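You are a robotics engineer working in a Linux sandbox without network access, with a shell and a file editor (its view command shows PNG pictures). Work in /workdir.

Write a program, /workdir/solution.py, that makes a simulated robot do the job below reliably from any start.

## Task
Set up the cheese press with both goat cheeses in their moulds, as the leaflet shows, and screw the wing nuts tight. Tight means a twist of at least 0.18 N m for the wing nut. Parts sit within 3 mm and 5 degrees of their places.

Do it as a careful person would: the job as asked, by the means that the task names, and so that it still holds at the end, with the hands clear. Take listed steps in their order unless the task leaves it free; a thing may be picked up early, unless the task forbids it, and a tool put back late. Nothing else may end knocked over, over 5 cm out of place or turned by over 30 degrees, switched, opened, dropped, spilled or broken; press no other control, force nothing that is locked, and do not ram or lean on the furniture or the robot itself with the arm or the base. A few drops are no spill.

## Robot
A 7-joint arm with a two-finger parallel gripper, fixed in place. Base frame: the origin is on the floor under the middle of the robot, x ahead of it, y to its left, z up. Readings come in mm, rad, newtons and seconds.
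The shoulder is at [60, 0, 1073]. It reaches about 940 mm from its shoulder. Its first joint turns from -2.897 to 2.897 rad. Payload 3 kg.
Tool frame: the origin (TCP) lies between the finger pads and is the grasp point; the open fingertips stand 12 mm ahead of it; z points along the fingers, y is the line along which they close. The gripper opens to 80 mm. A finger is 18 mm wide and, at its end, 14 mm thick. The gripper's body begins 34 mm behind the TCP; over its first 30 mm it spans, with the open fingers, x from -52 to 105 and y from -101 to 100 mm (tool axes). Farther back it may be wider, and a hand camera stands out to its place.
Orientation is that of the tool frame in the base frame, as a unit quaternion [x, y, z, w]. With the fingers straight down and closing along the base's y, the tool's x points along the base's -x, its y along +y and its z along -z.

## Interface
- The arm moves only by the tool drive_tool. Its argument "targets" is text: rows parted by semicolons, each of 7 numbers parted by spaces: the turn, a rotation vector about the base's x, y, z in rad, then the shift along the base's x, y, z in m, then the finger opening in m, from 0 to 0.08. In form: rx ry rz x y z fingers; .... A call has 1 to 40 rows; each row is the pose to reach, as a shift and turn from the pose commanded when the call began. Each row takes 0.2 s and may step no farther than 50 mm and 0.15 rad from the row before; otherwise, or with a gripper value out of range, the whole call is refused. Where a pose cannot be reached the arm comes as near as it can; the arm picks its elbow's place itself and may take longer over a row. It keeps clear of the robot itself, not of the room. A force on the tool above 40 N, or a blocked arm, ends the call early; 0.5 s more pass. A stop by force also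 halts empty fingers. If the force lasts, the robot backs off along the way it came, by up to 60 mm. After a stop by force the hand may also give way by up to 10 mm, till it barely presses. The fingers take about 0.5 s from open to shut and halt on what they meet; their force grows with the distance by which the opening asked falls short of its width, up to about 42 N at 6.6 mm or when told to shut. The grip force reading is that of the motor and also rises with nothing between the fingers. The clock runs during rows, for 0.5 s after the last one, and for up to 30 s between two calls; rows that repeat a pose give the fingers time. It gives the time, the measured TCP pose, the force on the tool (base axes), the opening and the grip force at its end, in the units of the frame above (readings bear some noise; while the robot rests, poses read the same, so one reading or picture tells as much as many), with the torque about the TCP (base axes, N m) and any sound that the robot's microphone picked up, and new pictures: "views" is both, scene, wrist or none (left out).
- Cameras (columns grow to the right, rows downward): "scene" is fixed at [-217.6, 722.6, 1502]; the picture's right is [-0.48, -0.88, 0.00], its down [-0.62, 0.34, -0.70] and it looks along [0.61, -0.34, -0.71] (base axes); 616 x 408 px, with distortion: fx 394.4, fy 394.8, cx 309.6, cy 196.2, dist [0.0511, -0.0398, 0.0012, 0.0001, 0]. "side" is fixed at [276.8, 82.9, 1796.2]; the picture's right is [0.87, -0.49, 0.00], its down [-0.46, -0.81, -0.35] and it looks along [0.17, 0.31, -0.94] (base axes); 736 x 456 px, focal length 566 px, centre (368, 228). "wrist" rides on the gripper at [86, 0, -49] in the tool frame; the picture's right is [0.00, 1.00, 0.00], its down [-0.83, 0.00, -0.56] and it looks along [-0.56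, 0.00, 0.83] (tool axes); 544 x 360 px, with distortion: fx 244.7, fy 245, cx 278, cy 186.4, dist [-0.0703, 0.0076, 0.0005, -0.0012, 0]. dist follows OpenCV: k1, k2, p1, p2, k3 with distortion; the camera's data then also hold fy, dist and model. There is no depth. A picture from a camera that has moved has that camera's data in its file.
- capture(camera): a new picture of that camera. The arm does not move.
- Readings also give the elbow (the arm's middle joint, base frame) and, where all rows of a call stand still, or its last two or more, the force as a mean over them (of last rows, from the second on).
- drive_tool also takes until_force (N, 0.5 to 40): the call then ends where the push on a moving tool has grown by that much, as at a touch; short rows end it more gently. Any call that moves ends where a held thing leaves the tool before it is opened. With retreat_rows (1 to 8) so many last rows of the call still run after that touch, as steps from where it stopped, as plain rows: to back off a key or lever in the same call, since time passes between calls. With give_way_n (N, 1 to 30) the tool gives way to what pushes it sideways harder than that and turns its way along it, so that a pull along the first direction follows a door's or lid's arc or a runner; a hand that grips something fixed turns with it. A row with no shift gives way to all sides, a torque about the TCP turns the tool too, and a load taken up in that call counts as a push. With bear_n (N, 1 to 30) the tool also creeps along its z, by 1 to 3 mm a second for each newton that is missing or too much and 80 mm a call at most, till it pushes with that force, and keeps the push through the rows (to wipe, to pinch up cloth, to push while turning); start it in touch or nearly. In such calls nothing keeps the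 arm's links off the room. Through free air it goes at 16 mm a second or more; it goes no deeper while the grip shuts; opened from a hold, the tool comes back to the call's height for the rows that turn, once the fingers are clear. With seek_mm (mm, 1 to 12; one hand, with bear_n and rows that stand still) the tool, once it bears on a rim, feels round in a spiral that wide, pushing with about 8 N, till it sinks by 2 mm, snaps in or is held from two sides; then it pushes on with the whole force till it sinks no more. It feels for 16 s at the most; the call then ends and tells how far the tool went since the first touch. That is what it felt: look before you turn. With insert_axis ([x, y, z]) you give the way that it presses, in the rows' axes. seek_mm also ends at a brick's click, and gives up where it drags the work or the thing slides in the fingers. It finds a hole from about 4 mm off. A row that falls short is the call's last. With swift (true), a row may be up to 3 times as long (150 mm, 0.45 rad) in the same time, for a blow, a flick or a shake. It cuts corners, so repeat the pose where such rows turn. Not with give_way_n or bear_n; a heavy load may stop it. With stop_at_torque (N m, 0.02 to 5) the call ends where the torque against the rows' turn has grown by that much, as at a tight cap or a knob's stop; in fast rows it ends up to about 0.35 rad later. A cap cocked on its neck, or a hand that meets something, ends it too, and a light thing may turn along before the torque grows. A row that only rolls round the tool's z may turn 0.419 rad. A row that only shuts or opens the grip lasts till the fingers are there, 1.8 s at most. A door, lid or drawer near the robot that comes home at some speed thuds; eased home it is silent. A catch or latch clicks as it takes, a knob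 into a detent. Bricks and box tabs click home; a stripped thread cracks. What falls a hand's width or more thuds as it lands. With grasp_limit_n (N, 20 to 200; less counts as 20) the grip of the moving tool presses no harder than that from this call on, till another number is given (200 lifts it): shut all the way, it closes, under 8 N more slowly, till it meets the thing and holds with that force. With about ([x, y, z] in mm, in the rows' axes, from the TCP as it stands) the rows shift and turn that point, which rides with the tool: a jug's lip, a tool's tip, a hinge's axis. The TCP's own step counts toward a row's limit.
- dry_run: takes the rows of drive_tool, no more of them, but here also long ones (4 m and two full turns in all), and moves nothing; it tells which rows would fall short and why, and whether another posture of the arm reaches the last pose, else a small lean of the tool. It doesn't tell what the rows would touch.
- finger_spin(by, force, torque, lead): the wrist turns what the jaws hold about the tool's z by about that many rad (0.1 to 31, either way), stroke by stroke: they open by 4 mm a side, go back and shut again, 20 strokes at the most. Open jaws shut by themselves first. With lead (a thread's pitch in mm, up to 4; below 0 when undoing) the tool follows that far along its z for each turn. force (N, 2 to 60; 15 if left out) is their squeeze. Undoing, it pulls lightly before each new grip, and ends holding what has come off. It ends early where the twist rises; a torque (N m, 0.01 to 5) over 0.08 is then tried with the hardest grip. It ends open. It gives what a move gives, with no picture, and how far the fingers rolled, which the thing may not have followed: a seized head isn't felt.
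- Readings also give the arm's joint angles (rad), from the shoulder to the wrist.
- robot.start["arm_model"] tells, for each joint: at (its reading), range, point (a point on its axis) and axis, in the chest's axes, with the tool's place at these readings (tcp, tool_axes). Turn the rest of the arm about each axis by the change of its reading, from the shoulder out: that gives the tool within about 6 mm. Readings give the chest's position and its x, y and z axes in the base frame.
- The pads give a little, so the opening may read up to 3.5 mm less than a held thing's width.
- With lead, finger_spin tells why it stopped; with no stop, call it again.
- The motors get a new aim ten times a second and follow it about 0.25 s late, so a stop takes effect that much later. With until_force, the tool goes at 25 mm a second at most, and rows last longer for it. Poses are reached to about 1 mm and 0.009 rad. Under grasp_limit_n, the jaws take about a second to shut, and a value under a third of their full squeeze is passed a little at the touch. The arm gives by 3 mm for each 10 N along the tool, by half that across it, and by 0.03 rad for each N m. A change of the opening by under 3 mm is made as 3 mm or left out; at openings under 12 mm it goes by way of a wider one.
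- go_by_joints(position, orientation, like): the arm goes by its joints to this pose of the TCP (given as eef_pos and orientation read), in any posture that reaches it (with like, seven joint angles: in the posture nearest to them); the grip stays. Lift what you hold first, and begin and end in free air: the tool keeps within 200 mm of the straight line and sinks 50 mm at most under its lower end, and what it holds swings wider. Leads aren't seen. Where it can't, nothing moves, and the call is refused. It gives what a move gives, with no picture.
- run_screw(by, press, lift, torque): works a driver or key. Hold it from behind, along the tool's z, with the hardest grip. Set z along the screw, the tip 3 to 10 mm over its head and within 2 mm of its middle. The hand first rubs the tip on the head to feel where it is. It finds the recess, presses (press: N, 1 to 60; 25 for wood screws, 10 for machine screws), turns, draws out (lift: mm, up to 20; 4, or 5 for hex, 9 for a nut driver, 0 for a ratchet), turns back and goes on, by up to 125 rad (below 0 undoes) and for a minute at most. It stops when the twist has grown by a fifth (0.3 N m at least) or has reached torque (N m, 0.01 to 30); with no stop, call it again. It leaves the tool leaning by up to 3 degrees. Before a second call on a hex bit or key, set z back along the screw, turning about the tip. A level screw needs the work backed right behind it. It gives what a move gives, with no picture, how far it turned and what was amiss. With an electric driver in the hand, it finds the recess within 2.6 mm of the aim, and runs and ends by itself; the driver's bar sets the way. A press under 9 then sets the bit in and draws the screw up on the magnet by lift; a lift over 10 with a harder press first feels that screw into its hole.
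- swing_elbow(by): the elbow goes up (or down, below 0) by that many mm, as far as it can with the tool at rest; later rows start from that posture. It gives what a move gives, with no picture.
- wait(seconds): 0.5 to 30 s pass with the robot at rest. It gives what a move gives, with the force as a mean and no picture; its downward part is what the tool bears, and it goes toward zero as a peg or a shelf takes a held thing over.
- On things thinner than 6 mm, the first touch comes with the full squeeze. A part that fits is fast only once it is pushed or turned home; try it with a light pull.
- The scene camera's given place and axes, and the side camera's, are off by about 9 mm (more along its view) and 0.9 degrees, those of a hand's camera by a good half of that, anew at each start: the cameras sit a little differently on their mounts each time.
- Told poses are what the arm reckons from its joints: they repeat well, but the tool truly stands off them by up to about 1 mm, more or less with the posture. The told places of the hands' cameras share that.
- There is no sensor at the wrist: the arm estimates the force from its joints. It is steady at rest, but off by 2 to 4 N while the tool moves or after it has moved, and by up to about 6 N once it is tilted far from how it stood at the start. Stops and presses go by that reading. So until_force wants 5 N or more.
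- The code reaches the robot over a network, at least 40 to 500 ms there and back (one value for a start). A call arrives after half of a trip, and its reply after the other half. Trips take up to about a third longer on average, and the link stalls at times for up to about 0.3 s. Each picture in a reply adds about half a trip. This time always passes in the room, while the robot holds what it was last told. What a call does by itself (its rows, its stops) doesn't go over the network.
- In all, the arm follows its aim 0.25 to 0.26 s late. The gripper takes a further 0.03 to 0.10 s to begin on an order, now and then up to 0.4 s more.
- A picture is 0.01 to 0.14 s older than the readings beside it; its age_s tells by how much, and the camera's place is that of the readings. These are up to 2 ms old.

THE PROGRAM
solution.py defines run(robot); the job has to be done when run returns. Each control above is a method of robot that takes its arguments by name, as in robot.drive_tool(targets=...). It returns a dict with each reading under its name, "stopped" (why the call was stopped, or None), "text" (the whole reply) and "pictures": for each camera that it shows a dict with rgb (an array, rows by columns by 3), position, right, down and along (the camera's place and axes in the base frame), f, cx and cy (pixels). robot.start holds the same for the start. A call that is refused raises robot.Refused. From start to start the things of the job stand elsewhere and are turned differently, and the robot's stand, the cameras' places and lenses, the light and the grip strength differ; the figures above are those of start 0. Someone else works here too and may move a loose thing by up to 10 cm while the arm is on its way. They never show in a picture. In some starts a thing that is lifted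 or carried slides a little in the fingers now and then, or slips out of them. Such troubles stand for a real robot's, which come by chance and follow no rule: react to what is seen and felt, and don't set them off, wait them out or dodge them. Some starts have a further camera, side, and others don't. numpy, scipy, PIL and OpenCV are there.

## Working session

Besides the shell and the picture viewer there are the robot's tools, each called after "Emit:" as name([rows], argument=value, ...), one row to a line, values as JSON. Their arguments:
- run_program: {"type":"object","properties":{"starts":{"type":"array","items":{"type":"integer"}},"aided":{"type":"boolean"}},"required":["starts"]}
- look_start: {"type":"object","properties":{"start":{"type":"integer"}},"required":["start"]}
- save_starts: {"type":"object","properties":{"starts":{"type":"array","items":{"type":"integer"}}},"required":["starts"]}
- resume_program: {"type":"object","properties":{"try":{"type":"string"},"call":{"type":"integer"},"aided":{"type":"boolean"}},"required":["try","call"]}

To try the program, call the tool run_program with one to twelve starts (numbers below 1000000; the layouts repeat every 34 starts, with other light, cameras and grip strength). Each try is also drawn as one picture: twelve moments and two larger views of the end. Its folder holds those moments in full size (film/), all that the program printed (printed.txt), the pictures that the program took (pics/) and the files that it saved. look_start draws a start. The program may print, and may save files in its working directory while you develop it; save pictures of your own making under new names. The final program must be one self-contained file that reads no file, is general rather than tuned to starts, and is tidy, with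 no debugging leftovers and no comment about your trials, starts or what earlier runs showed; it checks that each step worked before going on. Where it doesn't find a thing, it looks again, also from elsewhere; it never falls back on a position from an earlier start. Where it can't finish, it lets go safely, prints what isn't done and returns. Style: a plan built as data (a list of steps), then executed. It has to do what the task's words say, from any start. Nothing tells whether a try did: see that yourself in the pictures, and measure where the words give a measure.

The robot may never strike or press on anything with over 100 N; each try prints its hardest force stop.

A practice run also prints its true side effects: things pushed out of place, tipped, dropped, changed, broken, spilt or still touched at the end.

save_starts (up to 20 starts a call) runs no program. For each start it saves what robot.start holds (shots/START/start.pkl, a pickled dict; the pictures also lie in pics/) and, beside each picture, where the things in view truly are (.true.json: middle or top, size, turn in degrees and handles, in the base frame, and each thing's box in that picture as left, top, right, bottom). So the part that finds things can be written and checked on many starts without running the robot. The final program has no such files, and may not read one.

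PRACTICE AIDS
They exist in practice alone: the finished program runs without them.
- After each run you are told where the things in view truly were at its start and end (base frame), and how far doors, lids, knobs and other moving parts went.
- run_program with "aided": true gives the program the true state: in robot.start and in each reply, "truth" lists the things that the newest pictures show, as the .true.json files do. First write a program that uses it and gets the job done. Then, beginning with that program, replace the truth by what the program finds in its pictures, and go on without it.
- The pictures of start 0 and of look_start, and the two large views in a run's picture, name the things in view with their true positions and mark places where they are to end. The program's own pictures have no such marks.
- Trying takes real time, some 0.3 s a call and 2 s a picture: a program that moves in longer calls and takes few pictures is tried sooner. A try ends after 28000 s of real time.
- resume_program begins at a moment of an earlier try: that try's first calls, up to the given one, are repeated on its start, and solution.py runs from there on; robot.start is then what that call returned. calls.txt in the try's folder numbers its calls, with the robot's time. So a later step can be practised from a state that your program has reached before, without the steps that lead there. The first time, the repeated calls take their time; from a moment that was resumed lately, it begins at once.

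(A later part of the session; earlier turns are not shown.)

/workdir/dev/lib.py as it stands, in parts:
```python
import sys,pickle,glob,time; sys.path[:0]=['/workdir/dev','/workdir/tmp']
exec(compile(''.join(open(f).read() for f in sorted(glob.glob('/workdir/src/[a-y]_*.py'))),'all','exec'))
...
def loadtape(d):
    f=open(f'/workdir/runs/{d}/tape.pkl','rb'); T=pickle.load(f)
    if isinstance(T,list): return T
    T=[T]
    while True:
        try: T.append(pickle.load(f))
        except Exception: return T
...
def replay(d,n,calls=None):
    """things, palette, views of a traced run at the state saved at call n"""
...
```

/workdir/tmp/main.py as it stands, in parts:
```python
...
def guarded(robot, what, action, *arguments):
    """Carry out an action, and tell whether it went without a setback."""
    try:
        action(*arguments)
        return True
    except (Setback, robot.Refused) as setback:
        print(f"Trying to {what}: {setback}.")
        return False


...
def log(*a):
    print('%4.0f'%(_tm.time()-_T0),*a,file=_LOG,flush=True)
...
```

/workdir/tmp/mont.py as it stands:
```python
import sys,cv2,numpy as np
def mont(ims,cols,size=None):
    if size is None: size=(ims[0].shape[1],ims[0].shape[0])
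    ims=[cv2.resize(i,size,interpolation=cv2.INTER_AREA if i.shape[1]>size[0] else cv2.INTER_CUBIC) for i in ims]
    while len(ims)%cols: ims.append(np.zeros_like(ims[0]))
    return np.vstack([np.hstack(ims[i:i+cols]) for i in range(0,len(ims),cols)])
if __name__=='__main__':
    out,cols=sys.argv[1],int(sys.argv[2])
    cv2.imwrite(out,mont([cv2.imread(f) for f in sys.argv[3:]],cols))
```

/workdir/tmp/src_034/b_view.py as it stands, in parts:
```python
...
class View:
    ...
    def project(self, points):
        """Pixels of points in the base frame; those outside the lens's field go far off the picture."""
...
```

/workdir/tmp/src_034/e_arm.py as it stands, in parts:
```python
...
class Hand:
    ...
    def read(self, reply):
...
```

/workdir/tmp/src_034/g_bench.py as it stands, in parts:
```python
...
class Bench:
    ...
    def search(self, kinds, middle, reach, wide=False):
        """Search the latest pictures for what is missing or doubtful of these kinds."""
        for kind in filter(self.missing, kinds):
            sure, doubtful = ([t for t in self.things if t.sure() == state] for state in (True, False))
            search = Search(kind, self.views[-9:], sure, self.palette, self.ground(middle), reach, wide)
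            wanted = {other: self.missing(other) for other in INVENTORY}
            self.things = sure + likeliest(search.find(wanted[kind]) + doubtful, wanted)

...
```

```bash
cd /workdir && cat > dev/lg.sh <<'EOF'
#!/bin/bash
sed 's/stopped in row/SR/; s/the force on the tool changed by as much as was asked.*/force/; s/; the commanded.*//' runs/$1/log.txt | grep -v "views': 'wrist'} t.*w[78][09]\.\|swing" | cut -c1-230
EOF
chmod +x dev/lg.sh; dev/lg.sh 034_start75 | head -130
```

```text
   0 STEP find the press and its parts call 0
   2 #1 drive 4  t1 [305.7 -307.7 1099.8] F[0.6 0.3 0.2] M-0.03 w80.0 g0.0 q3 -0.05 q7 -0.87 
 216 SURVEY mount d[0.8 -6.0 9.1] r[0.1 0.0 -0.2] base [596.9 -85.2 740.0] base:0.75 leaf:0.90 moul:0.86 moul:0.84 chee:0.93 chee:0.93 pan:0.69 foll:0.81 foll:0.77 bar:0.90 nut:0.78 nut:0.70 moul:0.77 curd:0.86
 216 STEP set the pan on the base call 15
 256 INSPECT pan True q0.76 [532.6 201.9 755.9] d[-1.2 -0.0 1.2] r[-0.4 -1.4 -0.1] tilt 0 roll -0 err[-0.4 -0.1 -1.1] tilt 0.3/0
 256 CHOOSE pan final w2 o14 c0.0  lean 0
 262 #21 drive 12 {'views': 'wrist'} t92 [495.1 209.3 791.4] F[-0.3 0.8 -1.9] M-0.04 w13.8 g0.1 q3 0.18 q7 -0.78 
 262 REFIT pan q0.76 d[0.1 0.3 0.3] r[-0.3 -0.5 0.1] err[-0.4 0.2 -0.9] tilt 0.3/0
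 265 #22 drive 5 {'until_force': 8} t94 [495.5 208.4 765.0] F[0.9 0.7 -0.4] M0.13 w13.8 g0.2 q3 0.14 q7 -0.74 
 268 #23 drive 2 {'grasp_limit_n': 200} t95 [495.4 208.4 765.1] F[1.0 0.5 -0.4] M0.11 w2.8 g38.0 q3 0.14 q7 -0.74 
 272 #24 drive 5  t97 [496.1 208.6 784.9] F[-0.8 1.1 -2.9] M-0.03 w2.8 g37.6 q3 0.17 q7 -0.76 
 289 #25 drive 20 {'views': 'wrist'} t103 [559.3 -83.8 787.7] F[-1.4 0.3 -1.5] M0.15 w2.8 g38.2 q3 -0.02 q7 -1.69 
 289 EXAM q0.76 d[0.2 0.6 -0.1] r[0.1 -0.2 0.1]
 289 REFIT base None d[0.0 0.0 0.0] r[0.0 0.0 0.0] err[-0.0 -0.2 0.0] tilt 0.1/0
 291 #26 drive 1  t104 [559.9 -83.2 788.2] F[-1.4 0.7 -1.5] M0.10 w2.8 g38.1 q3 -0.03 q7 -1.68 
 299 #27 drive 12 {'until_force': 8.0} t107 [560.2 -83.1 772.1] F[-0.6 0.2 1.5] M-0.03 w2.8 g38.1 q3 -0.03 q7 -1.68 SR 12: force
 299 LETGO gap -0.9 lean 0
 301 #28 drive 2  t108 [560.2 -83.2 772.0] F[0.7 -0.1 0.2] M0.09 w13.8 g0.0 q3 -0.03 q7 -1.68 
 303 #29 drive 5 {'views': 'wrist'} t110 [559.5 -83.3 816.9] F[-0.2 2.0 -0.6] M-0.02 w13.8 g0.0 q3 -0.03 q7 -1.68 
 303 REFIT pan q0.74 d[0.9 0.5 -1.0] r[0.0 -0.1 0.5] err[-0.2 0.3 -1.0] tilt 0.1/0
 303 SEATED pan 0 True q0.76 [-0.6 0.8 -1.0] tilt 0.1
 303 STEP stand the left mould in the pan call 29
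 320 INSPECT mould True q0.81 [658.2 126.9 775.2] d[0.7 0.2 1.0] r[-0.0 -0.1 -2.8] tilt 0 roll 0 err[0.2 -0.1 0.2] tilt 0.2/0
 321 CHOOSE mould final w56 o70 c1.0  lean 0
 326 REFIT mould q0.78 d[-0.9 -0.0 -0.5] r[0.3 -0.1 4.8] err[-0.7 -0.2 -0.3] tilt 0.1/0
 331 #37 drive 5 {'until_force': 8} t126 [657.5 126.0 796.0] F[1.1 -1.0 -0.6] M0.14 w70.0 g0.1 q3 0.09 q7 -1.54 
 334 #38 drive 2 {'grasp_limit_n': 20} t128 [657.5 126.0 796.0] F[1.0 -0.9 -0.7] M0.10 w55.4 g18.0 q3 0.09 q7 -1.54 
 337 #39 drive 5  t130 [657.8 126.3 816.0] F[0.9 1.5 -1.6] M0.10 w55.4 g18.6 q3 0.10 q7 -1.54 
 351 #40 drive 30 {'views': 'wrist'} t138 [600.0 -43.1 820.9] F[1.6 2.5 -0.9] M0.11 w55.4 g18.2 q3 -0.31 q7 0.85 
 351 EXAM q0.81 d[0.2 0.3 0.4] r[-0.1 1.2 0.2]
 352 REFIT base q0.83 d[-0.2 1.1 0.0] r[-0.0 -0.0 -0.1] err[-0.3 1.0 0.0] tilt 0.1/0
 354 #41 drive 1  t139 [600.0 -41.0 821.0] F[0.3 2.0 -0.1] M-0.02 w55.4 g18.6 q3 -0.32 q7 0.88 
 359 #42 drive 12 {'until_force': 8.0} t141 [599.0 -41.3 807.5] F[-0.8 0.2 2.3] M0.09 w55.4 g17.8 q3 -0.30 q7 0.86 SR 10: force
 359 LETGO gap -0.1 lean 2
 360 #43 drive 2  t143 [599.0 -41.3 807.5] F[-0.7 0.1 1.7] M0.09 w66.4 g0.0 q3 -0.30 q7 0.86 
 363 #44 drive 5 {'views': 'wrist'} t144 [599.2 -41.0 851.9] F[0.2 0.8 -0.4] M0.11 w66.4 g0.1 q3 -0.36 q7 0.91 
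 363 REFIT mould q0.78 d[-0.8 0.6 0.6] r[0.1 0.2 0.1] err[-1.1 1.4 0.6] tilt 0.3/0
 363 SEATED mould -1 True q0.81 [-0.5 -0.8 0.6] tilt 0.3
 363 STEP stand the right mould in the pan call 44
 375 INSPECT mould True q0.86 [656.5 302.1 775.1] d[0.6 0.2 0.9] r[0.3 -0.9 1.4] tilt 0 roll 0 err[-0.5 0.1 0.1] tilt 0.1/0
 376 CHOOSE mould final w56 o70 c1.0  lean 0
 381 REFIT mould q0.80 d[0.2 -0.2 0.0] r[-0.0 -0.1 -1.5] err[-0.3 -0.0 0.1] tilt 0.1/0
 383 #48 drive 5 {'until_force': 8} t158 [656.8 302.1 796.6] F[-0.1 0.4 -1.8] M0.17 w70.0 g0.1 q3 0.19 q7 -0.63 
 385 #49 drive 2 {'grasp_limit_n': 20} t160 [656.8 302.1 796.6] F[0.0 0.3 -1.8] M0.17 w56.0 g19.2 q3 0.19 q7 -0.63 
 389 #50 drive 5  t162 [656.7 302.0 816.6] F[-0.2 0.6 -2.3] M0.02 w56.0 g18.9 q3 0.20 q7 -0.63 
 402 #51 drive 22 {'views': 'wrist'} t166 [543.8 23.6 896.0] F[1.6 0.9 0.8] M0.10 w36.0 g0.2 q3 0.12 q7 -1.00 SR 14: the held thing left the tool
 402 SETBACK the hand was stopped on its way (SR 14: the held thing left the tool
 402 STEP free the hand call 51
 404 #52 drive 2  t168 [543.8 23.5 896.2] F[1.6 0.7 0.8] M0.08 w45.0 g0.1 q3 0.12 q7 -1.00 
 406 #53 drive 2  t169 [543.8 23.4 897.4] F[1.6 1.0 0.4] M0.07 w45.0 g0.0 q3 0.12 q7 -1.00 
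 406 STEP stand the right mould in the pan call 53
 426 REFOUND mould q0.00 [548.1 62.1 772.2] tilt 14 roll -14
 436 INSPECT mould True q0.85 [548.3 62.8 773.3] d[0.0 0.5 1.1] r[-0.3 -1.3 6.4] tilt 14 roll -14 err[-0.7 0.8 0.3] tilt 14.0/14
 447 INSPECT mould True q0.82 [548.3 62.4 772.9] d[0.1 -0.4 -0.4] r[-0.0 0.6 -2.5] tilt 14 roll -14 err[-0.7 0.4 -0.1] tilt 14.0/14
 447 CHOOSE mould final w56 o70 c1.3  lean 5
 456 REFIT mould q0.84 d[-0.3 0.1 0.0] r[-0.0 0.2 -0.2] err[-1.0 0.4 -0.1] tilt 13.9/14
 460 #62 drive 6 {'until_force': 8} t206 [548.6 57.8 795.6] F[-0.5 0.7 0.1] M0.12 w70.3 g0.1 q3 0.02 q7 1.24 
 462 #63 drive 2 {'grasp_limit_n': 20} t208 [548.5 57.8 795.4] F[-0.6 0.7 0.0] M0.15 w55.2 g18.4 q3 0.02 q7 1.24 
 466 #64 drive 5  t209 [548.2 57.3 815.1] F[-0.4 1.3 -1.4] M0.15 w55.2 g17.9 q3 0.01 q7 1.25 
 473 #65 drive 13 {'views': 'wrist'} t212 [509.8 37.4 872.6] F[-1.9 -0.4 -0.2] M0.15 w30.7 g0.1 q3 -0.04 q7 1.24 SR 4: the held thing left the tool
 473 SETBACK the hand was stopped on its way (SR 4: the held thing left the tool
 473 STEP free the hand call 65
 474 #66 drive 2  t213 [509.9 37.5 872.5] F[-1.7 -0.4 -0.1] M0.15 w39.7 g0.1 q3 -0.04 q7 1.24 
 476 #67 drive 3  t214 [510.0 37.3 890.4] F[0.1 0.7 -0.7] M-0.11 w39.7 g0.0 q3 -0.05 q7 1.26 
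 476 STEP stand the right mould in the pan call 67
 494 REFOUND mould q0.00 [546.4 62.3 772.0] tilt 14 roll -14
 502 INSPECT mould True q0.86 [546.6 62.2 773.0] d[0.2 -0.2 1.0] r[-0.1 0.3 -0.8] tilt 14 roll -14 err[-0.4 0.2 0.0] tilt 13.8/14
 510 INSPECT mould True q0.84 [546.6 62.4 773.0] d[-0.0 0.2 0.0] r[0.0 -1.7 6.9] tilt 14 roll -14 err[-0.4 0.4 0.0] tilt 13.9/14
 510 CHOOSE mould final w56 o70 c1.3  lean 6
 522 REFIT mould q0.83 d[-0.2 -0.1 0.0] r[-0.1 0.4 -1.0] err[-0.5 0.4 0.1] tilt 13.8/14
 525 #76 drive 6 {'until_force': 8} t251 [546.0 57.8 795.1] F[1.1 0.9 -0.1] M0.04 w70.3 g0.0 q3 -0.35 q7 0.84 
 529 #77 drive 2 {'grasp_limit_n': 20} t253 [545.8 58.1 795.3] F[1.1 2.2 -0.7] M0.05 w55.4 g17.1 q3 -0.36 q7 0.85 
 532 #78 drive 5  t255 [546.1 57.6 815.6] F[0.7 -0.1 -1.3] M-0.05 w55.4 g17.2 q3 -0.41 q7 0.90 
 538 #79 drive 13 {'views': 'wrist'} t258 [491.0 0.3 872.2] F[1.4 2.3 0.6] M0.08 w26.2 g0.0 q3 -0.65 q7 1.05 SR 5: the held thing left the tool
 538 SETBACK the hand was stopped on its way (SR 5: the held thing left the tool
 538 STEP free the hand call 79
 539 #80 drive 2  t259 [491.0 0.3 872.2] F[1.4 2.1 0.4] M0.08 w35.0 g0.0 q3 -0.65 q7 1.05 
 540 #81 drive 3  t260 [491.5 -0.1 889.9] F[0.5 1.3 -0.7] M0.07 w35.0 g0.0 q3 -0.67 q7 1.13 
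 540 STEP stand the right mould in the pan call 81
 563 REFOUND mould q0.00 [419.4 66.6 767.6] tilt 90 roll -0
 573 INSPECT mould True q0.91 [419.5 66.1 767.7] d[-35.4 -42.5 0.2] r[-19.0 16.3 177.8] tilt 90 roll -16 err[-0.5 -0.9 -0.3] tilt 89.8/90
 580 INSPECT mould True q0.95 [419.5 66.2 767.6] d[0.1 0.0 -0.3] r[-2.2 -3.0 0.0] tilt 90 roll -20 err[-0.5 -0.8 -0.4] tilt 89.6/90
 580 CHOOSE mould final w56 o70 c0.0  lean 50
 589 REFIT mould q0.90 d[-0.0 0.1 0.2] r[0.6 1.3 0.1] err[-0.5 -0.7 -0.4] tilt 89.9/90
 592 #98 drive 8 {'until_force': 8} t297 [433.5 82.9 770.5] F[-0.3 -0.2 -0.1] M-0.15 w70.1 g0.0 q3 -0.34 q7 -0.36 
 594 #99 drive 2 {'grasp_limit_n': 20} t299 [433.5 82.9 770.5] F[-0.4 -0.2 -0.1] M-0.19 w55.0 g18.5 q3 -0.34 q7 -0.36 
 598 #100 drive 5  t300 [433.6 82.7 790.5] F[-0.3 1.4 -0.2] M-0.16 w55.0 g18.4 q3 -0.34 q7 -0.36 
 621 #101 drive 34 {'views': 'wrist'} t309 [597.3 -126.2 821.3] F[0.0 -0.1 -0.9] M-0.07 w54.8 g17.5 q3 -0.20 q7 -3.36 
 621 EXAM q0.95 d[0.9 0.1 0.2] r[0.1 -1.5 0.0]
 621 REFIT base None d[0.0 0.0 0.0] r[0.0 0.0 0.0] err[-0.3 1.0 0.0] tilt 0.1/0
 624 #102 drive 1  t310 [594.5 -126.2 821.0] F[-0.8 0.0 -0.5] M-0.11 w54.8 g17.7 q3 -0.20 q7 -3.37 
 628 #103 drive 11 {'until_force': 8.0} t313 [595.5 -126.4 808.0] F[-0.7 -0.2 0.7] M-0.11 w54.8 g17.3 q3 -0.19 q7 -3.37 SR 10: force
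 628 LETGO gap -0.5 lean 38
 630 #104 drive 2  t314 [595.5 -126.4 808.0] F[-0.5 -0.4 0.2] M-0.12 w65.8 g0.0 q3 -0.19 q7 -3.37 
 634 #105 drive 5 {'views': 'wrist'} t316 [595.1 -126.4 852.9] F[0.3 -0.2 0.1] M-0.17 w65.8 g0.1 q3 -0.19 q7 -3.37 
 634 REFIT mould q0.78 d[0.7 0.2 0.1] r[0.2 0.4 2.4] err[0.6 0.2 0.1] tilt 0.5/180
 634 SEATED mould 1 True q0.95 [-0.1 0.8 0.1] tilt 0.5
 634 STEP put a cheese into the left mould call 105
 650 INSPECT cheese True q0.97 [617.8 -331.9 764.5] d[0.2 0.8 -0.4] r[-0.6 -0.2 -17.4] tilt 0 roll -0 err[-0.2 0.1 -0.5] tilt 0.1/0
 653 CHOOSE cheese final w46 o60 c1.0  lean 0
 661 #110 drive 26 {'views': 'wrist'} t333 [618.5 -332.0 807.3] F[-0.2 1.6 0.0] M0.02 w59.9 g0.0 q3 -0.81 q7 0.56 
 665 REFIT cheese q0.95 d[-0.0 -0.1 0.1] r[-0.2 0.2 0.0] err[-0.1 0.1 -0.5] tilt 0.2/0
 668 #113 drive 5 {'until_force': 8} t337 [618.3 -332.6 779.6] F[1.6 0.8 -2.0] M0.07 w59.9 g0.3 q3 -0.20 q7 0.90 
 671 #114 drive 4  t339 [618.0 -332.7 779.4] F[1.9 0.8 -2.8] M0.13 w44.8 g9.2 q3 -0.21 q7 0.91 
 675 #115 drive 5  t341 [617.9 -332.6 799.3] F[2.1 1.4 -1.3] M0.02 w44.8 g8.8 q3 -0.22 q7 0.92 
 683 #116 drive 15 {'views': 'wrist'} t345 [599.6 -42.3 854.9] F[0.1 2.6 -0.3] M0.10 w44.8 g9.0 q3 -0.08 q7 1.00 
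 683 EXAM q0.97 d[-0.6 -0.1 -0.4] r[-0.2 1.0 0.1]
 683 REFIT mould q0.80 d[-0.0 0.1 -0.2] r[-0.1 -0.1 -0.4] err[-0.2 1.6 0.4] tilt 0.1/0
 685 #117 drive 1  t346 [598.9 -41.5 854.4] F[0.4 2.7 -0.7] M0.14 w44.8 g9.3 q3 -0.09 q7 1.03 
 689 #118 drive 8 {'until_force': 6.0} t348 [599.4 -41.1 828.4] F[0.5 0.9 -0.3] M0.09 w44.8 g8.9 q3 -0.09 q7 1.03 
 689 LETGO gap 33.9 lean 1
 690 #119 drive 2  t349 [599.4 -41.2 828.5] F[0.6 0.8 0.3] M0.10 w55.7 g0.1 q3 -0.09 q7 1.03 
 692 #120 drive 5 {'views': 'wrist'} t351 [598.7 -40.6 873.7] F[-0.1 0.9 -1.6] M0.01 w55.7 g0.0 q3 -0.10 q7 1.04 
 692 REFIT cheese q0.90 d[0.5 -1.0 0.9] r[1.1 -0.8 0.1] err[-1.9 2.2 0.9] tilt 1.3/0
 692 SEATED cheese -1 True q0.97 [1.3 0.3 0.9] tilt 1.3
 692 STEP put a cheese into the right mould call 120
 703 INSPECT cheese True q0.93 [754.2 -381.5 762.4] d[0.9 0.5 -1.4] r[-1.8 -1.8 -3.2] tilt 21 roll 2 err[0.2 0.5 -0.6] tilt 21.0/21
 704 CHOOSE cheese final w46 o60 c2.2  lean 7
 711 #123 drive 27 {'views': 'wrist'} t367 [758.9 -381.3 818.0] F[0.3 1.8 0.4] M0.10 w59.8 g0.0 q3 0.37 q7 -3.06 
 715 REFIT cheese q0.95 d[-0.1 0.0 0.3] r[0.7 0.1 2.2] err[0.1 0.6 -0.4] tilt 21.1/21
 718 #126 drive 6 {'until_force': 8} t371 [759.1 -381.2 779.2] F[0.0 1.5 0.5] M-0.02 w59.8 g0.0 q3 0.20 q7 -3.15 
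 722 #127 drive 4  t372 [759.5 -381.1 779.6] F[0.4 1.4 0.5] M-0.01 w44.6 g9.2 q3 0.21 q7 -3.16 
 727 #128 drive 5  t374 [758.8 -381.2 799.3] F[0.5 0.2 -1.7] M-0.05 w44.6 g9.5 q3 0.21 q7 -3.16 
 741 #129 drive 28 {'views': 'wrist'} t381 [596.3 -124.8 856.5] F[-1.7 1.7 -0.6] M0.12 w44.6 g9.3 q3 -0.07 q7 -0.67 
 741 EXAM q0.93 d[0.0 0.0 0.1] r[-0.1 -0.3 -0.3]
 741 REFIT mould q0.60 d[-0.3 -0.4 0.0] r[-0.9 0.2 0.3] err[0.5 0.2 0.1] tilt 1.0/180
 743 #130 drive 1  t382 [596.3 -125.0 856.4] F[-0.9 1.1 -1.0] M0.04 w44.6 g8.5 q3 -0.07 q7 -0.65 
 745 #131 drive 8 {'until_force': 6.0} t384 [596.3 -125.1 847.9] F[-0.6 0.9 -0.3] M0.00 w44.6 g9.3 q3 -0.07 q7 -0.65 SR 3: force
 748 #132 drive 3 {'views': 'wrist'} t385 [595.9 -124.0 856.4] F[-0.4 2.0 -0.9] M-0.05 w44.6 g9.5 q3 -0.07 q7 -0.65 
 748 EXAM q0.93 d[-0.3 0.1 -0.2] r[0.1 -0.3 -0.6]
```

```bash
cd /workdir && grep -n "^ *5[5-9][0-9] \|^ *6[0-3][0-9] " runs/034_start75/log.txt | cut -c1-170 | head -50; cat > tmp/i1.py <<'EOF'
import sys; sys.path.insert(0,'/workdir/dev')
from lib import *
th,P,V,T=replay('034_start75',105,range(82,106))
print(list(V))
m=[t for t in th if t.kind=='mould']
ims=[]
for c,v in V.items():
    p=np.array([419.5,66.1,767.7]) if c<100 else np.array([595.5,-126.4,786])
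    uv=v.project(p[None])[0]
    im=cv2.resize(v.rgb[...,::-1],None,fx=3,fy=3,interpolation=cv2.INTER_CUBIC)
    im=cv2.getRectSubPix(im,(480,480),tuple(map(float,uv*3)))
    cv2.putText(im,str(c),(5,20),0,0.7,(0,0,255),2); ims.append(im)
while len(ims)%4: ims.append(ims[0]*0)
cv2.imwrite('/workdir/tmp/i1.png',np.vstack([np.hstack(ims[i:i+4]) for i in range(0,len(ims),4)]))
EOF
python3 tmp/i1.py
```

```text
123: 551 #83 drive 17 {'views': 'wrist'} t267 [430.8 -19.8 941.6] F[-0.5 0.8 -0.7] M0.06 w80.0 g0.1 q3 -0.84 q7 -0.06 
124: 553 #84 swing  {'by': 200} t268 [430.8 -19.7 941.5] F[1.2 0.6 -0.4] M-0.01 w80.0 g0.1 q3 -0.35 q7 -0.28 
125: 554 #85 swing  {'by': 200} t269 [430.9 -19.7 941.6] F[1.1 0.9 -0.4] M-0.02 w80.0 g0.1 q3 -0.36 q7 -0.28 
126: 555 #86 swing  {'by': 200} t270 [430.8 -19.7 941.6] F[1.1 0.9 -0.4] M-0.02 w80.0 g0.0 q3 -0.36 q7 -0.28 
127: 561 #88 drive 13 {'views': 'wrist'} t274 [541.2 -61.1 935.2] F[0.8 1.6 -0.7] M-0.01 w80.0 g0.1 q3 -0.44 q7 -1.56 
128: 563 REFOUND mould q0.00 [419.4 66.6 767.6] tilt 90 roll -0
129: 568 #89 drive 13 {'views': 'wrist'} t279 [446.2 70.2 841.7] F[0.3 0.8 0.2] M0.02 w80.0 g0.1 q3 -0.27 q7 -1.45 
130: 573 #90 drive 13 {'views': 'wrist'} t282 [419.0 66.5 845.3] F[-0.6 0.5 -1.6] M0.05 w80.0 g0.1 q3 -0.30 q7 -0.34 
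131: 573 INSPECT mould True q0.91 [419.5 66.1 767.7] d[-35.4 -42.5 0.2] r[-19.0 16.3 177.8] tilt 90 roll -16 err[-0.5 -0.9 -0.3] tilt 89.8/90
132: 576 #91 drive 2 {'views': 'wrist'} t284 [419.5 65.6 846.3] F[-1.0 0.1 -0.8] M0.01 w80.0 g0.0 q3 -0.31 q7 -0.34 
133: 580 #92 drive 13 {'views': 'wrist'} t287 [445.4 70.6 841.1] F[2.2 1.4 0.1] M0.06 w80.0 g0.0 q3 -0.24 q7 -1.44 
134: 580 INSPECT mould True q0.95 [419.5 66.2 767.6] d[0.1 0.0 -0.3] r[-2.2 -3.0 0.0] tilt 90 roll -20 err[-0.5 -0.8 -0.4] tilt 89.6/90
135: 580 CHOOSE mould final w56 o70 c0.0  lean 50
136: 586 #93 drive 12 {'views': 'wrist'} t291 [433.5 82.5 825.2] F[-1.3 2.5 0.8] M0.09 w70.1 g0.1 q3 -0.35 q7 -0.34 
137: 587 #94 swing  {'by': 200} t292 [433.5 82.5 825.3] F[-1.3 2.5 0.8] M0.09 w70.1 g0.0 q3 -0.35 q7 -0.34 
138: 588 #95 swing  {'by': 200} t293 [433.5 82.5 825.2] F[-1.3 2.5 0.8] M0.11 w70.1 g0.0 q3 -0.35 q7 -0.34 
139: 588 #96 swing  {'by': 200} t294 [433.5 82.5 825.2] F[-1.3 2.5 0.8] M0.07 w70.1 g0.0 q3 -0.35 q7 -0.34 
140: 589 REFIT mould q0.90 d[-0.0 0.1 0.2] r[0.6 1.3 0.1] err[-0.5 -0.7 -0.4] tilt 89.9/90
141: 592 #98 drive 8 {'until_force': 8} t297 [433.5 82.9 770.5] F[-0.3 -0.2 -0.1] M-0.15 w70.1 g0.0 q3 -0.34 q7 -0.36 
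142: 594 #99 drive 2 {'grasp_limit_n': 20} t299 [433.5 82.9 770.5] F[-0.4 -0.2 -0.1] M-0.19 w55.0 g18.5 q3 -0.34 q7 -0.36 
143: 598 #100 drive 5  t300 [433.6 82.7 790.5] F[-0.3 1.4 -0.2] M-0.16 w55.0 g18.4 q3 -0.34 q7 -0.36 
144: 621 #101 drive 34 {'views': 'wrist'} t309 [597.3 -126.2 821.3] F[0.0 -0.1 -0.9] M-0.07 w54.8 g17.5 q3 -0.20 q7 -3.36 
145: 621 EXAM q0.95 d[0.9 0.1 0.2] r[0.1 -1.5 0.0]
146: 621 REFIT base None d[0.0 0.0 0.0] r[0.0 0.0 0.0] err[-0.3 1.0 0.0] tilt 0.1/0
147: 624 #102 drive 1  t310 [594.5 -126.2 821.0] F[-0.8 0.0 -0.5] M-0.11 w54.8 g17.7 q3 -0.20 q7 -3.37 
148: 628 #103 drive 11 {'until_force': 8.0} t313 [595.5 -126.4 808.0] F[-0.7 -0.2 0.7] M-0.11 w54.8 g17.3 q3 -0.19 q7 -3.37 stopped in row 10: the force on the tool chang
149: 628 LETGO gap -0.5 lean 38
150: 630 #104 drive 2  t314 [595.5 -126.4 808.0] F[-0.5 -0.4 0.2] M-0.12 w65.8 g0.0 q3 -0.19 q7 -3.37 
151: 634 #105 drive 5 {'views': 'wrist'} t316 [595.1 -126.4 852.9] F[0.3 -0.2 0.1] M-0.17 w65.8 g0.1 q3 -0.19 q7 -3.37 
152: 634 REFIT mould q0.78 d[0.7 0.2 0.1] r[0.2 0.4 2.4] err[0.6 0.2 0.1] tilt 0.5/180
153: 634 SEATED mould 1 True q0.95 [-0.1 0.8 0.1] tilt 0.5
154: 634 STEP put a cheese into the left mould call 105
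[82, 83, 87, 88, 89, 90, 91, 92, 93, 97, 101, 105]
```

View /workdir/tmp/i1.png

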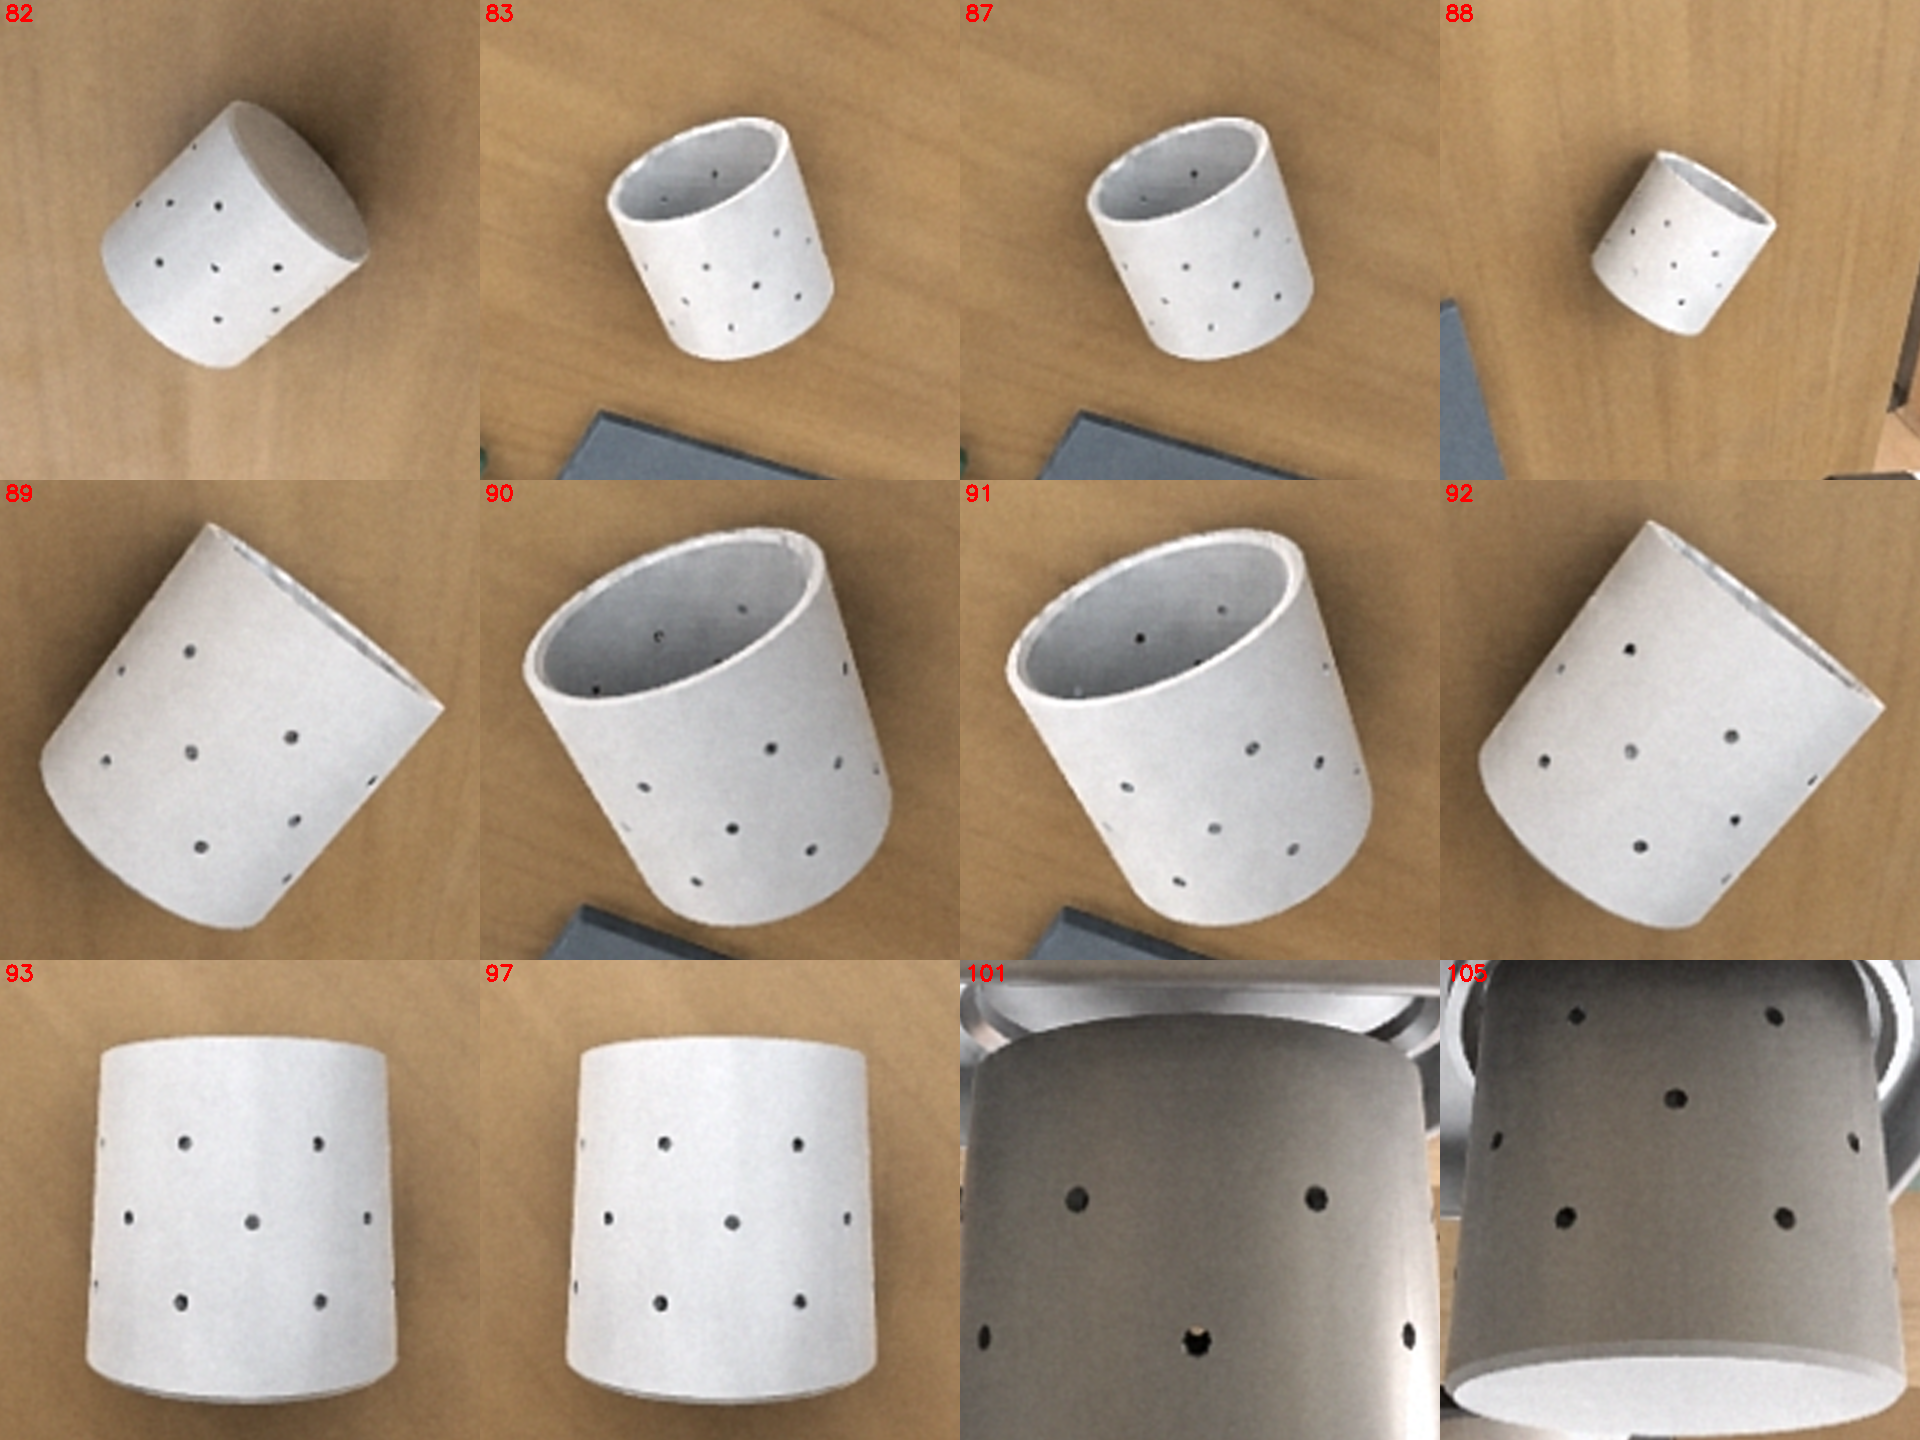

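```bash
cd /workdir && grep -h "left the tool\|slipped\|did not come up\|left the fingers" runs/0{24,26,31,34}_start*/printed.txt | sed 's/Trying to //; s/(stopped in row [0-9]*: /(/; s/; the commanded.*//; s/left \|right //' | sort | uniq -c; for d in runs/0{24,26,31,34}_start*; do n=$(grep -c "left the tool\|slipped\|did not come up\|left the fingers" $d/printed.txt); echo -n "${d#runs/}:$n "; done; echo; ls runs/*/tape.pkl | wc -l; du -sh runs; df -h /workdir | tail -1; nproc
```

```text
      1 While setting it aside: the hand was stopped on its way (the held thing the tool
      2 lay the bar over the rods: the bar did not come up with the hand.
      1 lay the bar over the rods: the bar has slipped in the fingers.
      5 lay the bar over the rods: the hand was stopped on its way (the held thing the tool
      3 put a cheese into the mould: the cheese did not come up with the hand.
      8 put a cheese into the mould: the hand was stopped on its way (the held thing left the tool
      1 put a follower on the cheese: the hand was stopped on its way (the held thing left the tool
      8 set a wing nut on the rod: the hand was stopped on its way (the held thing left the tool
      1 set a wing nut on the rod: the nut did not come up as it was held.
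      7 set a wing nut on the rod: the nut did not come up with the hand.
      2 set a wing nut on the rod: the nut left the fingers short of its place.
     15 stand the mould in the pan: the hand was stopped on its way (the held thing left the tool
      1 stand the mould in the pan: the mould did not come up as it was held.
024_start0:0 024_start10:0 024_start12:0 024_start13:0 024_start14:1 024_start15:0 024_start16:0 024_start17:0 024_start18:4 024_start21:4 024_start4:5 024_start7:1 026_start11:3 026_start22:2 026_start23:1 026_start24:1 026_start25:0 026_start26:0 026_start27:0 026_start28:4 026_start30:2 026_start31:5 026_start32:0 026_start33:1 031_start10:0 031_start23:3 031_start24:0 031_start28:0 031_start33:2 031_start4:2 031_start42:1 031_start43:0 031_start53:3 031_start6:0 034_start68:0 034_start69:0 034_start70:0 034_start71:2 034_start73:0 034_start75:4 034_start80:1 034_start81:0 034_start82:3 034_start83:0 034_start88:0 034_start97:0 
60
5.6G	runs
/dev/vda        252G  7.1G   75G   9% /
2
```

```bash
cd /workdir && cat > tmp/i2.py <<'EOF'
import sys; sys.path.insert(0,'/workdir/dev')
from lib import *
import os
out=[]
for f in sorted(glob.glob('/workdir/runs/03[14]_start*/tape.pkl')):
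    d=f.split('/')[-2]
    st=sorted(int(x.split('_')[-1][:-4]) for x in glob.glob(f'/workdir/runs/{d}/state_*.pkl'))
    T=loadtape(d); S=pickle.load(open(f'/workdir/runs/{d}/state_{st[0]}.pkl','rb'))
    L=open(f'/workdir/runs/{d}/log.txt').read().split('\n')
    calls=[]
    for l in L:
        m=re.search(r'#(\d+) ',l)
        if m: calls.append(int(m[1]))
        if 'INSPECT mould True' in l:
            c=np.array(re.search(r'q[0-9.]+ \[(.*?)\]',l)[1].split(),float); tilt=int(l.split('/')[-1])
            n=calls[-1]; 
            pc=[i for i in range(n,max(n-12,0),-1) if 'wrist' in (T[i][2].get('pictures') or {})][:2]
            out.append(dict(run=d,call=n,centre=c,tilt=tilt,mount=S['mount'],green=S['green'],tints=S['tints'],pics=[T[i][2]['pictures']['wrist'] for i in pc],line=l))
    print(d,len(out),flush=True)
pickle.dump(out,open('/workdir/tmp/moulds.pkl','wb'))
EOF
python3 tmp/i2.py | tail -3
```

```text
034_start83 34
034_start88 36
034_start97 38
```

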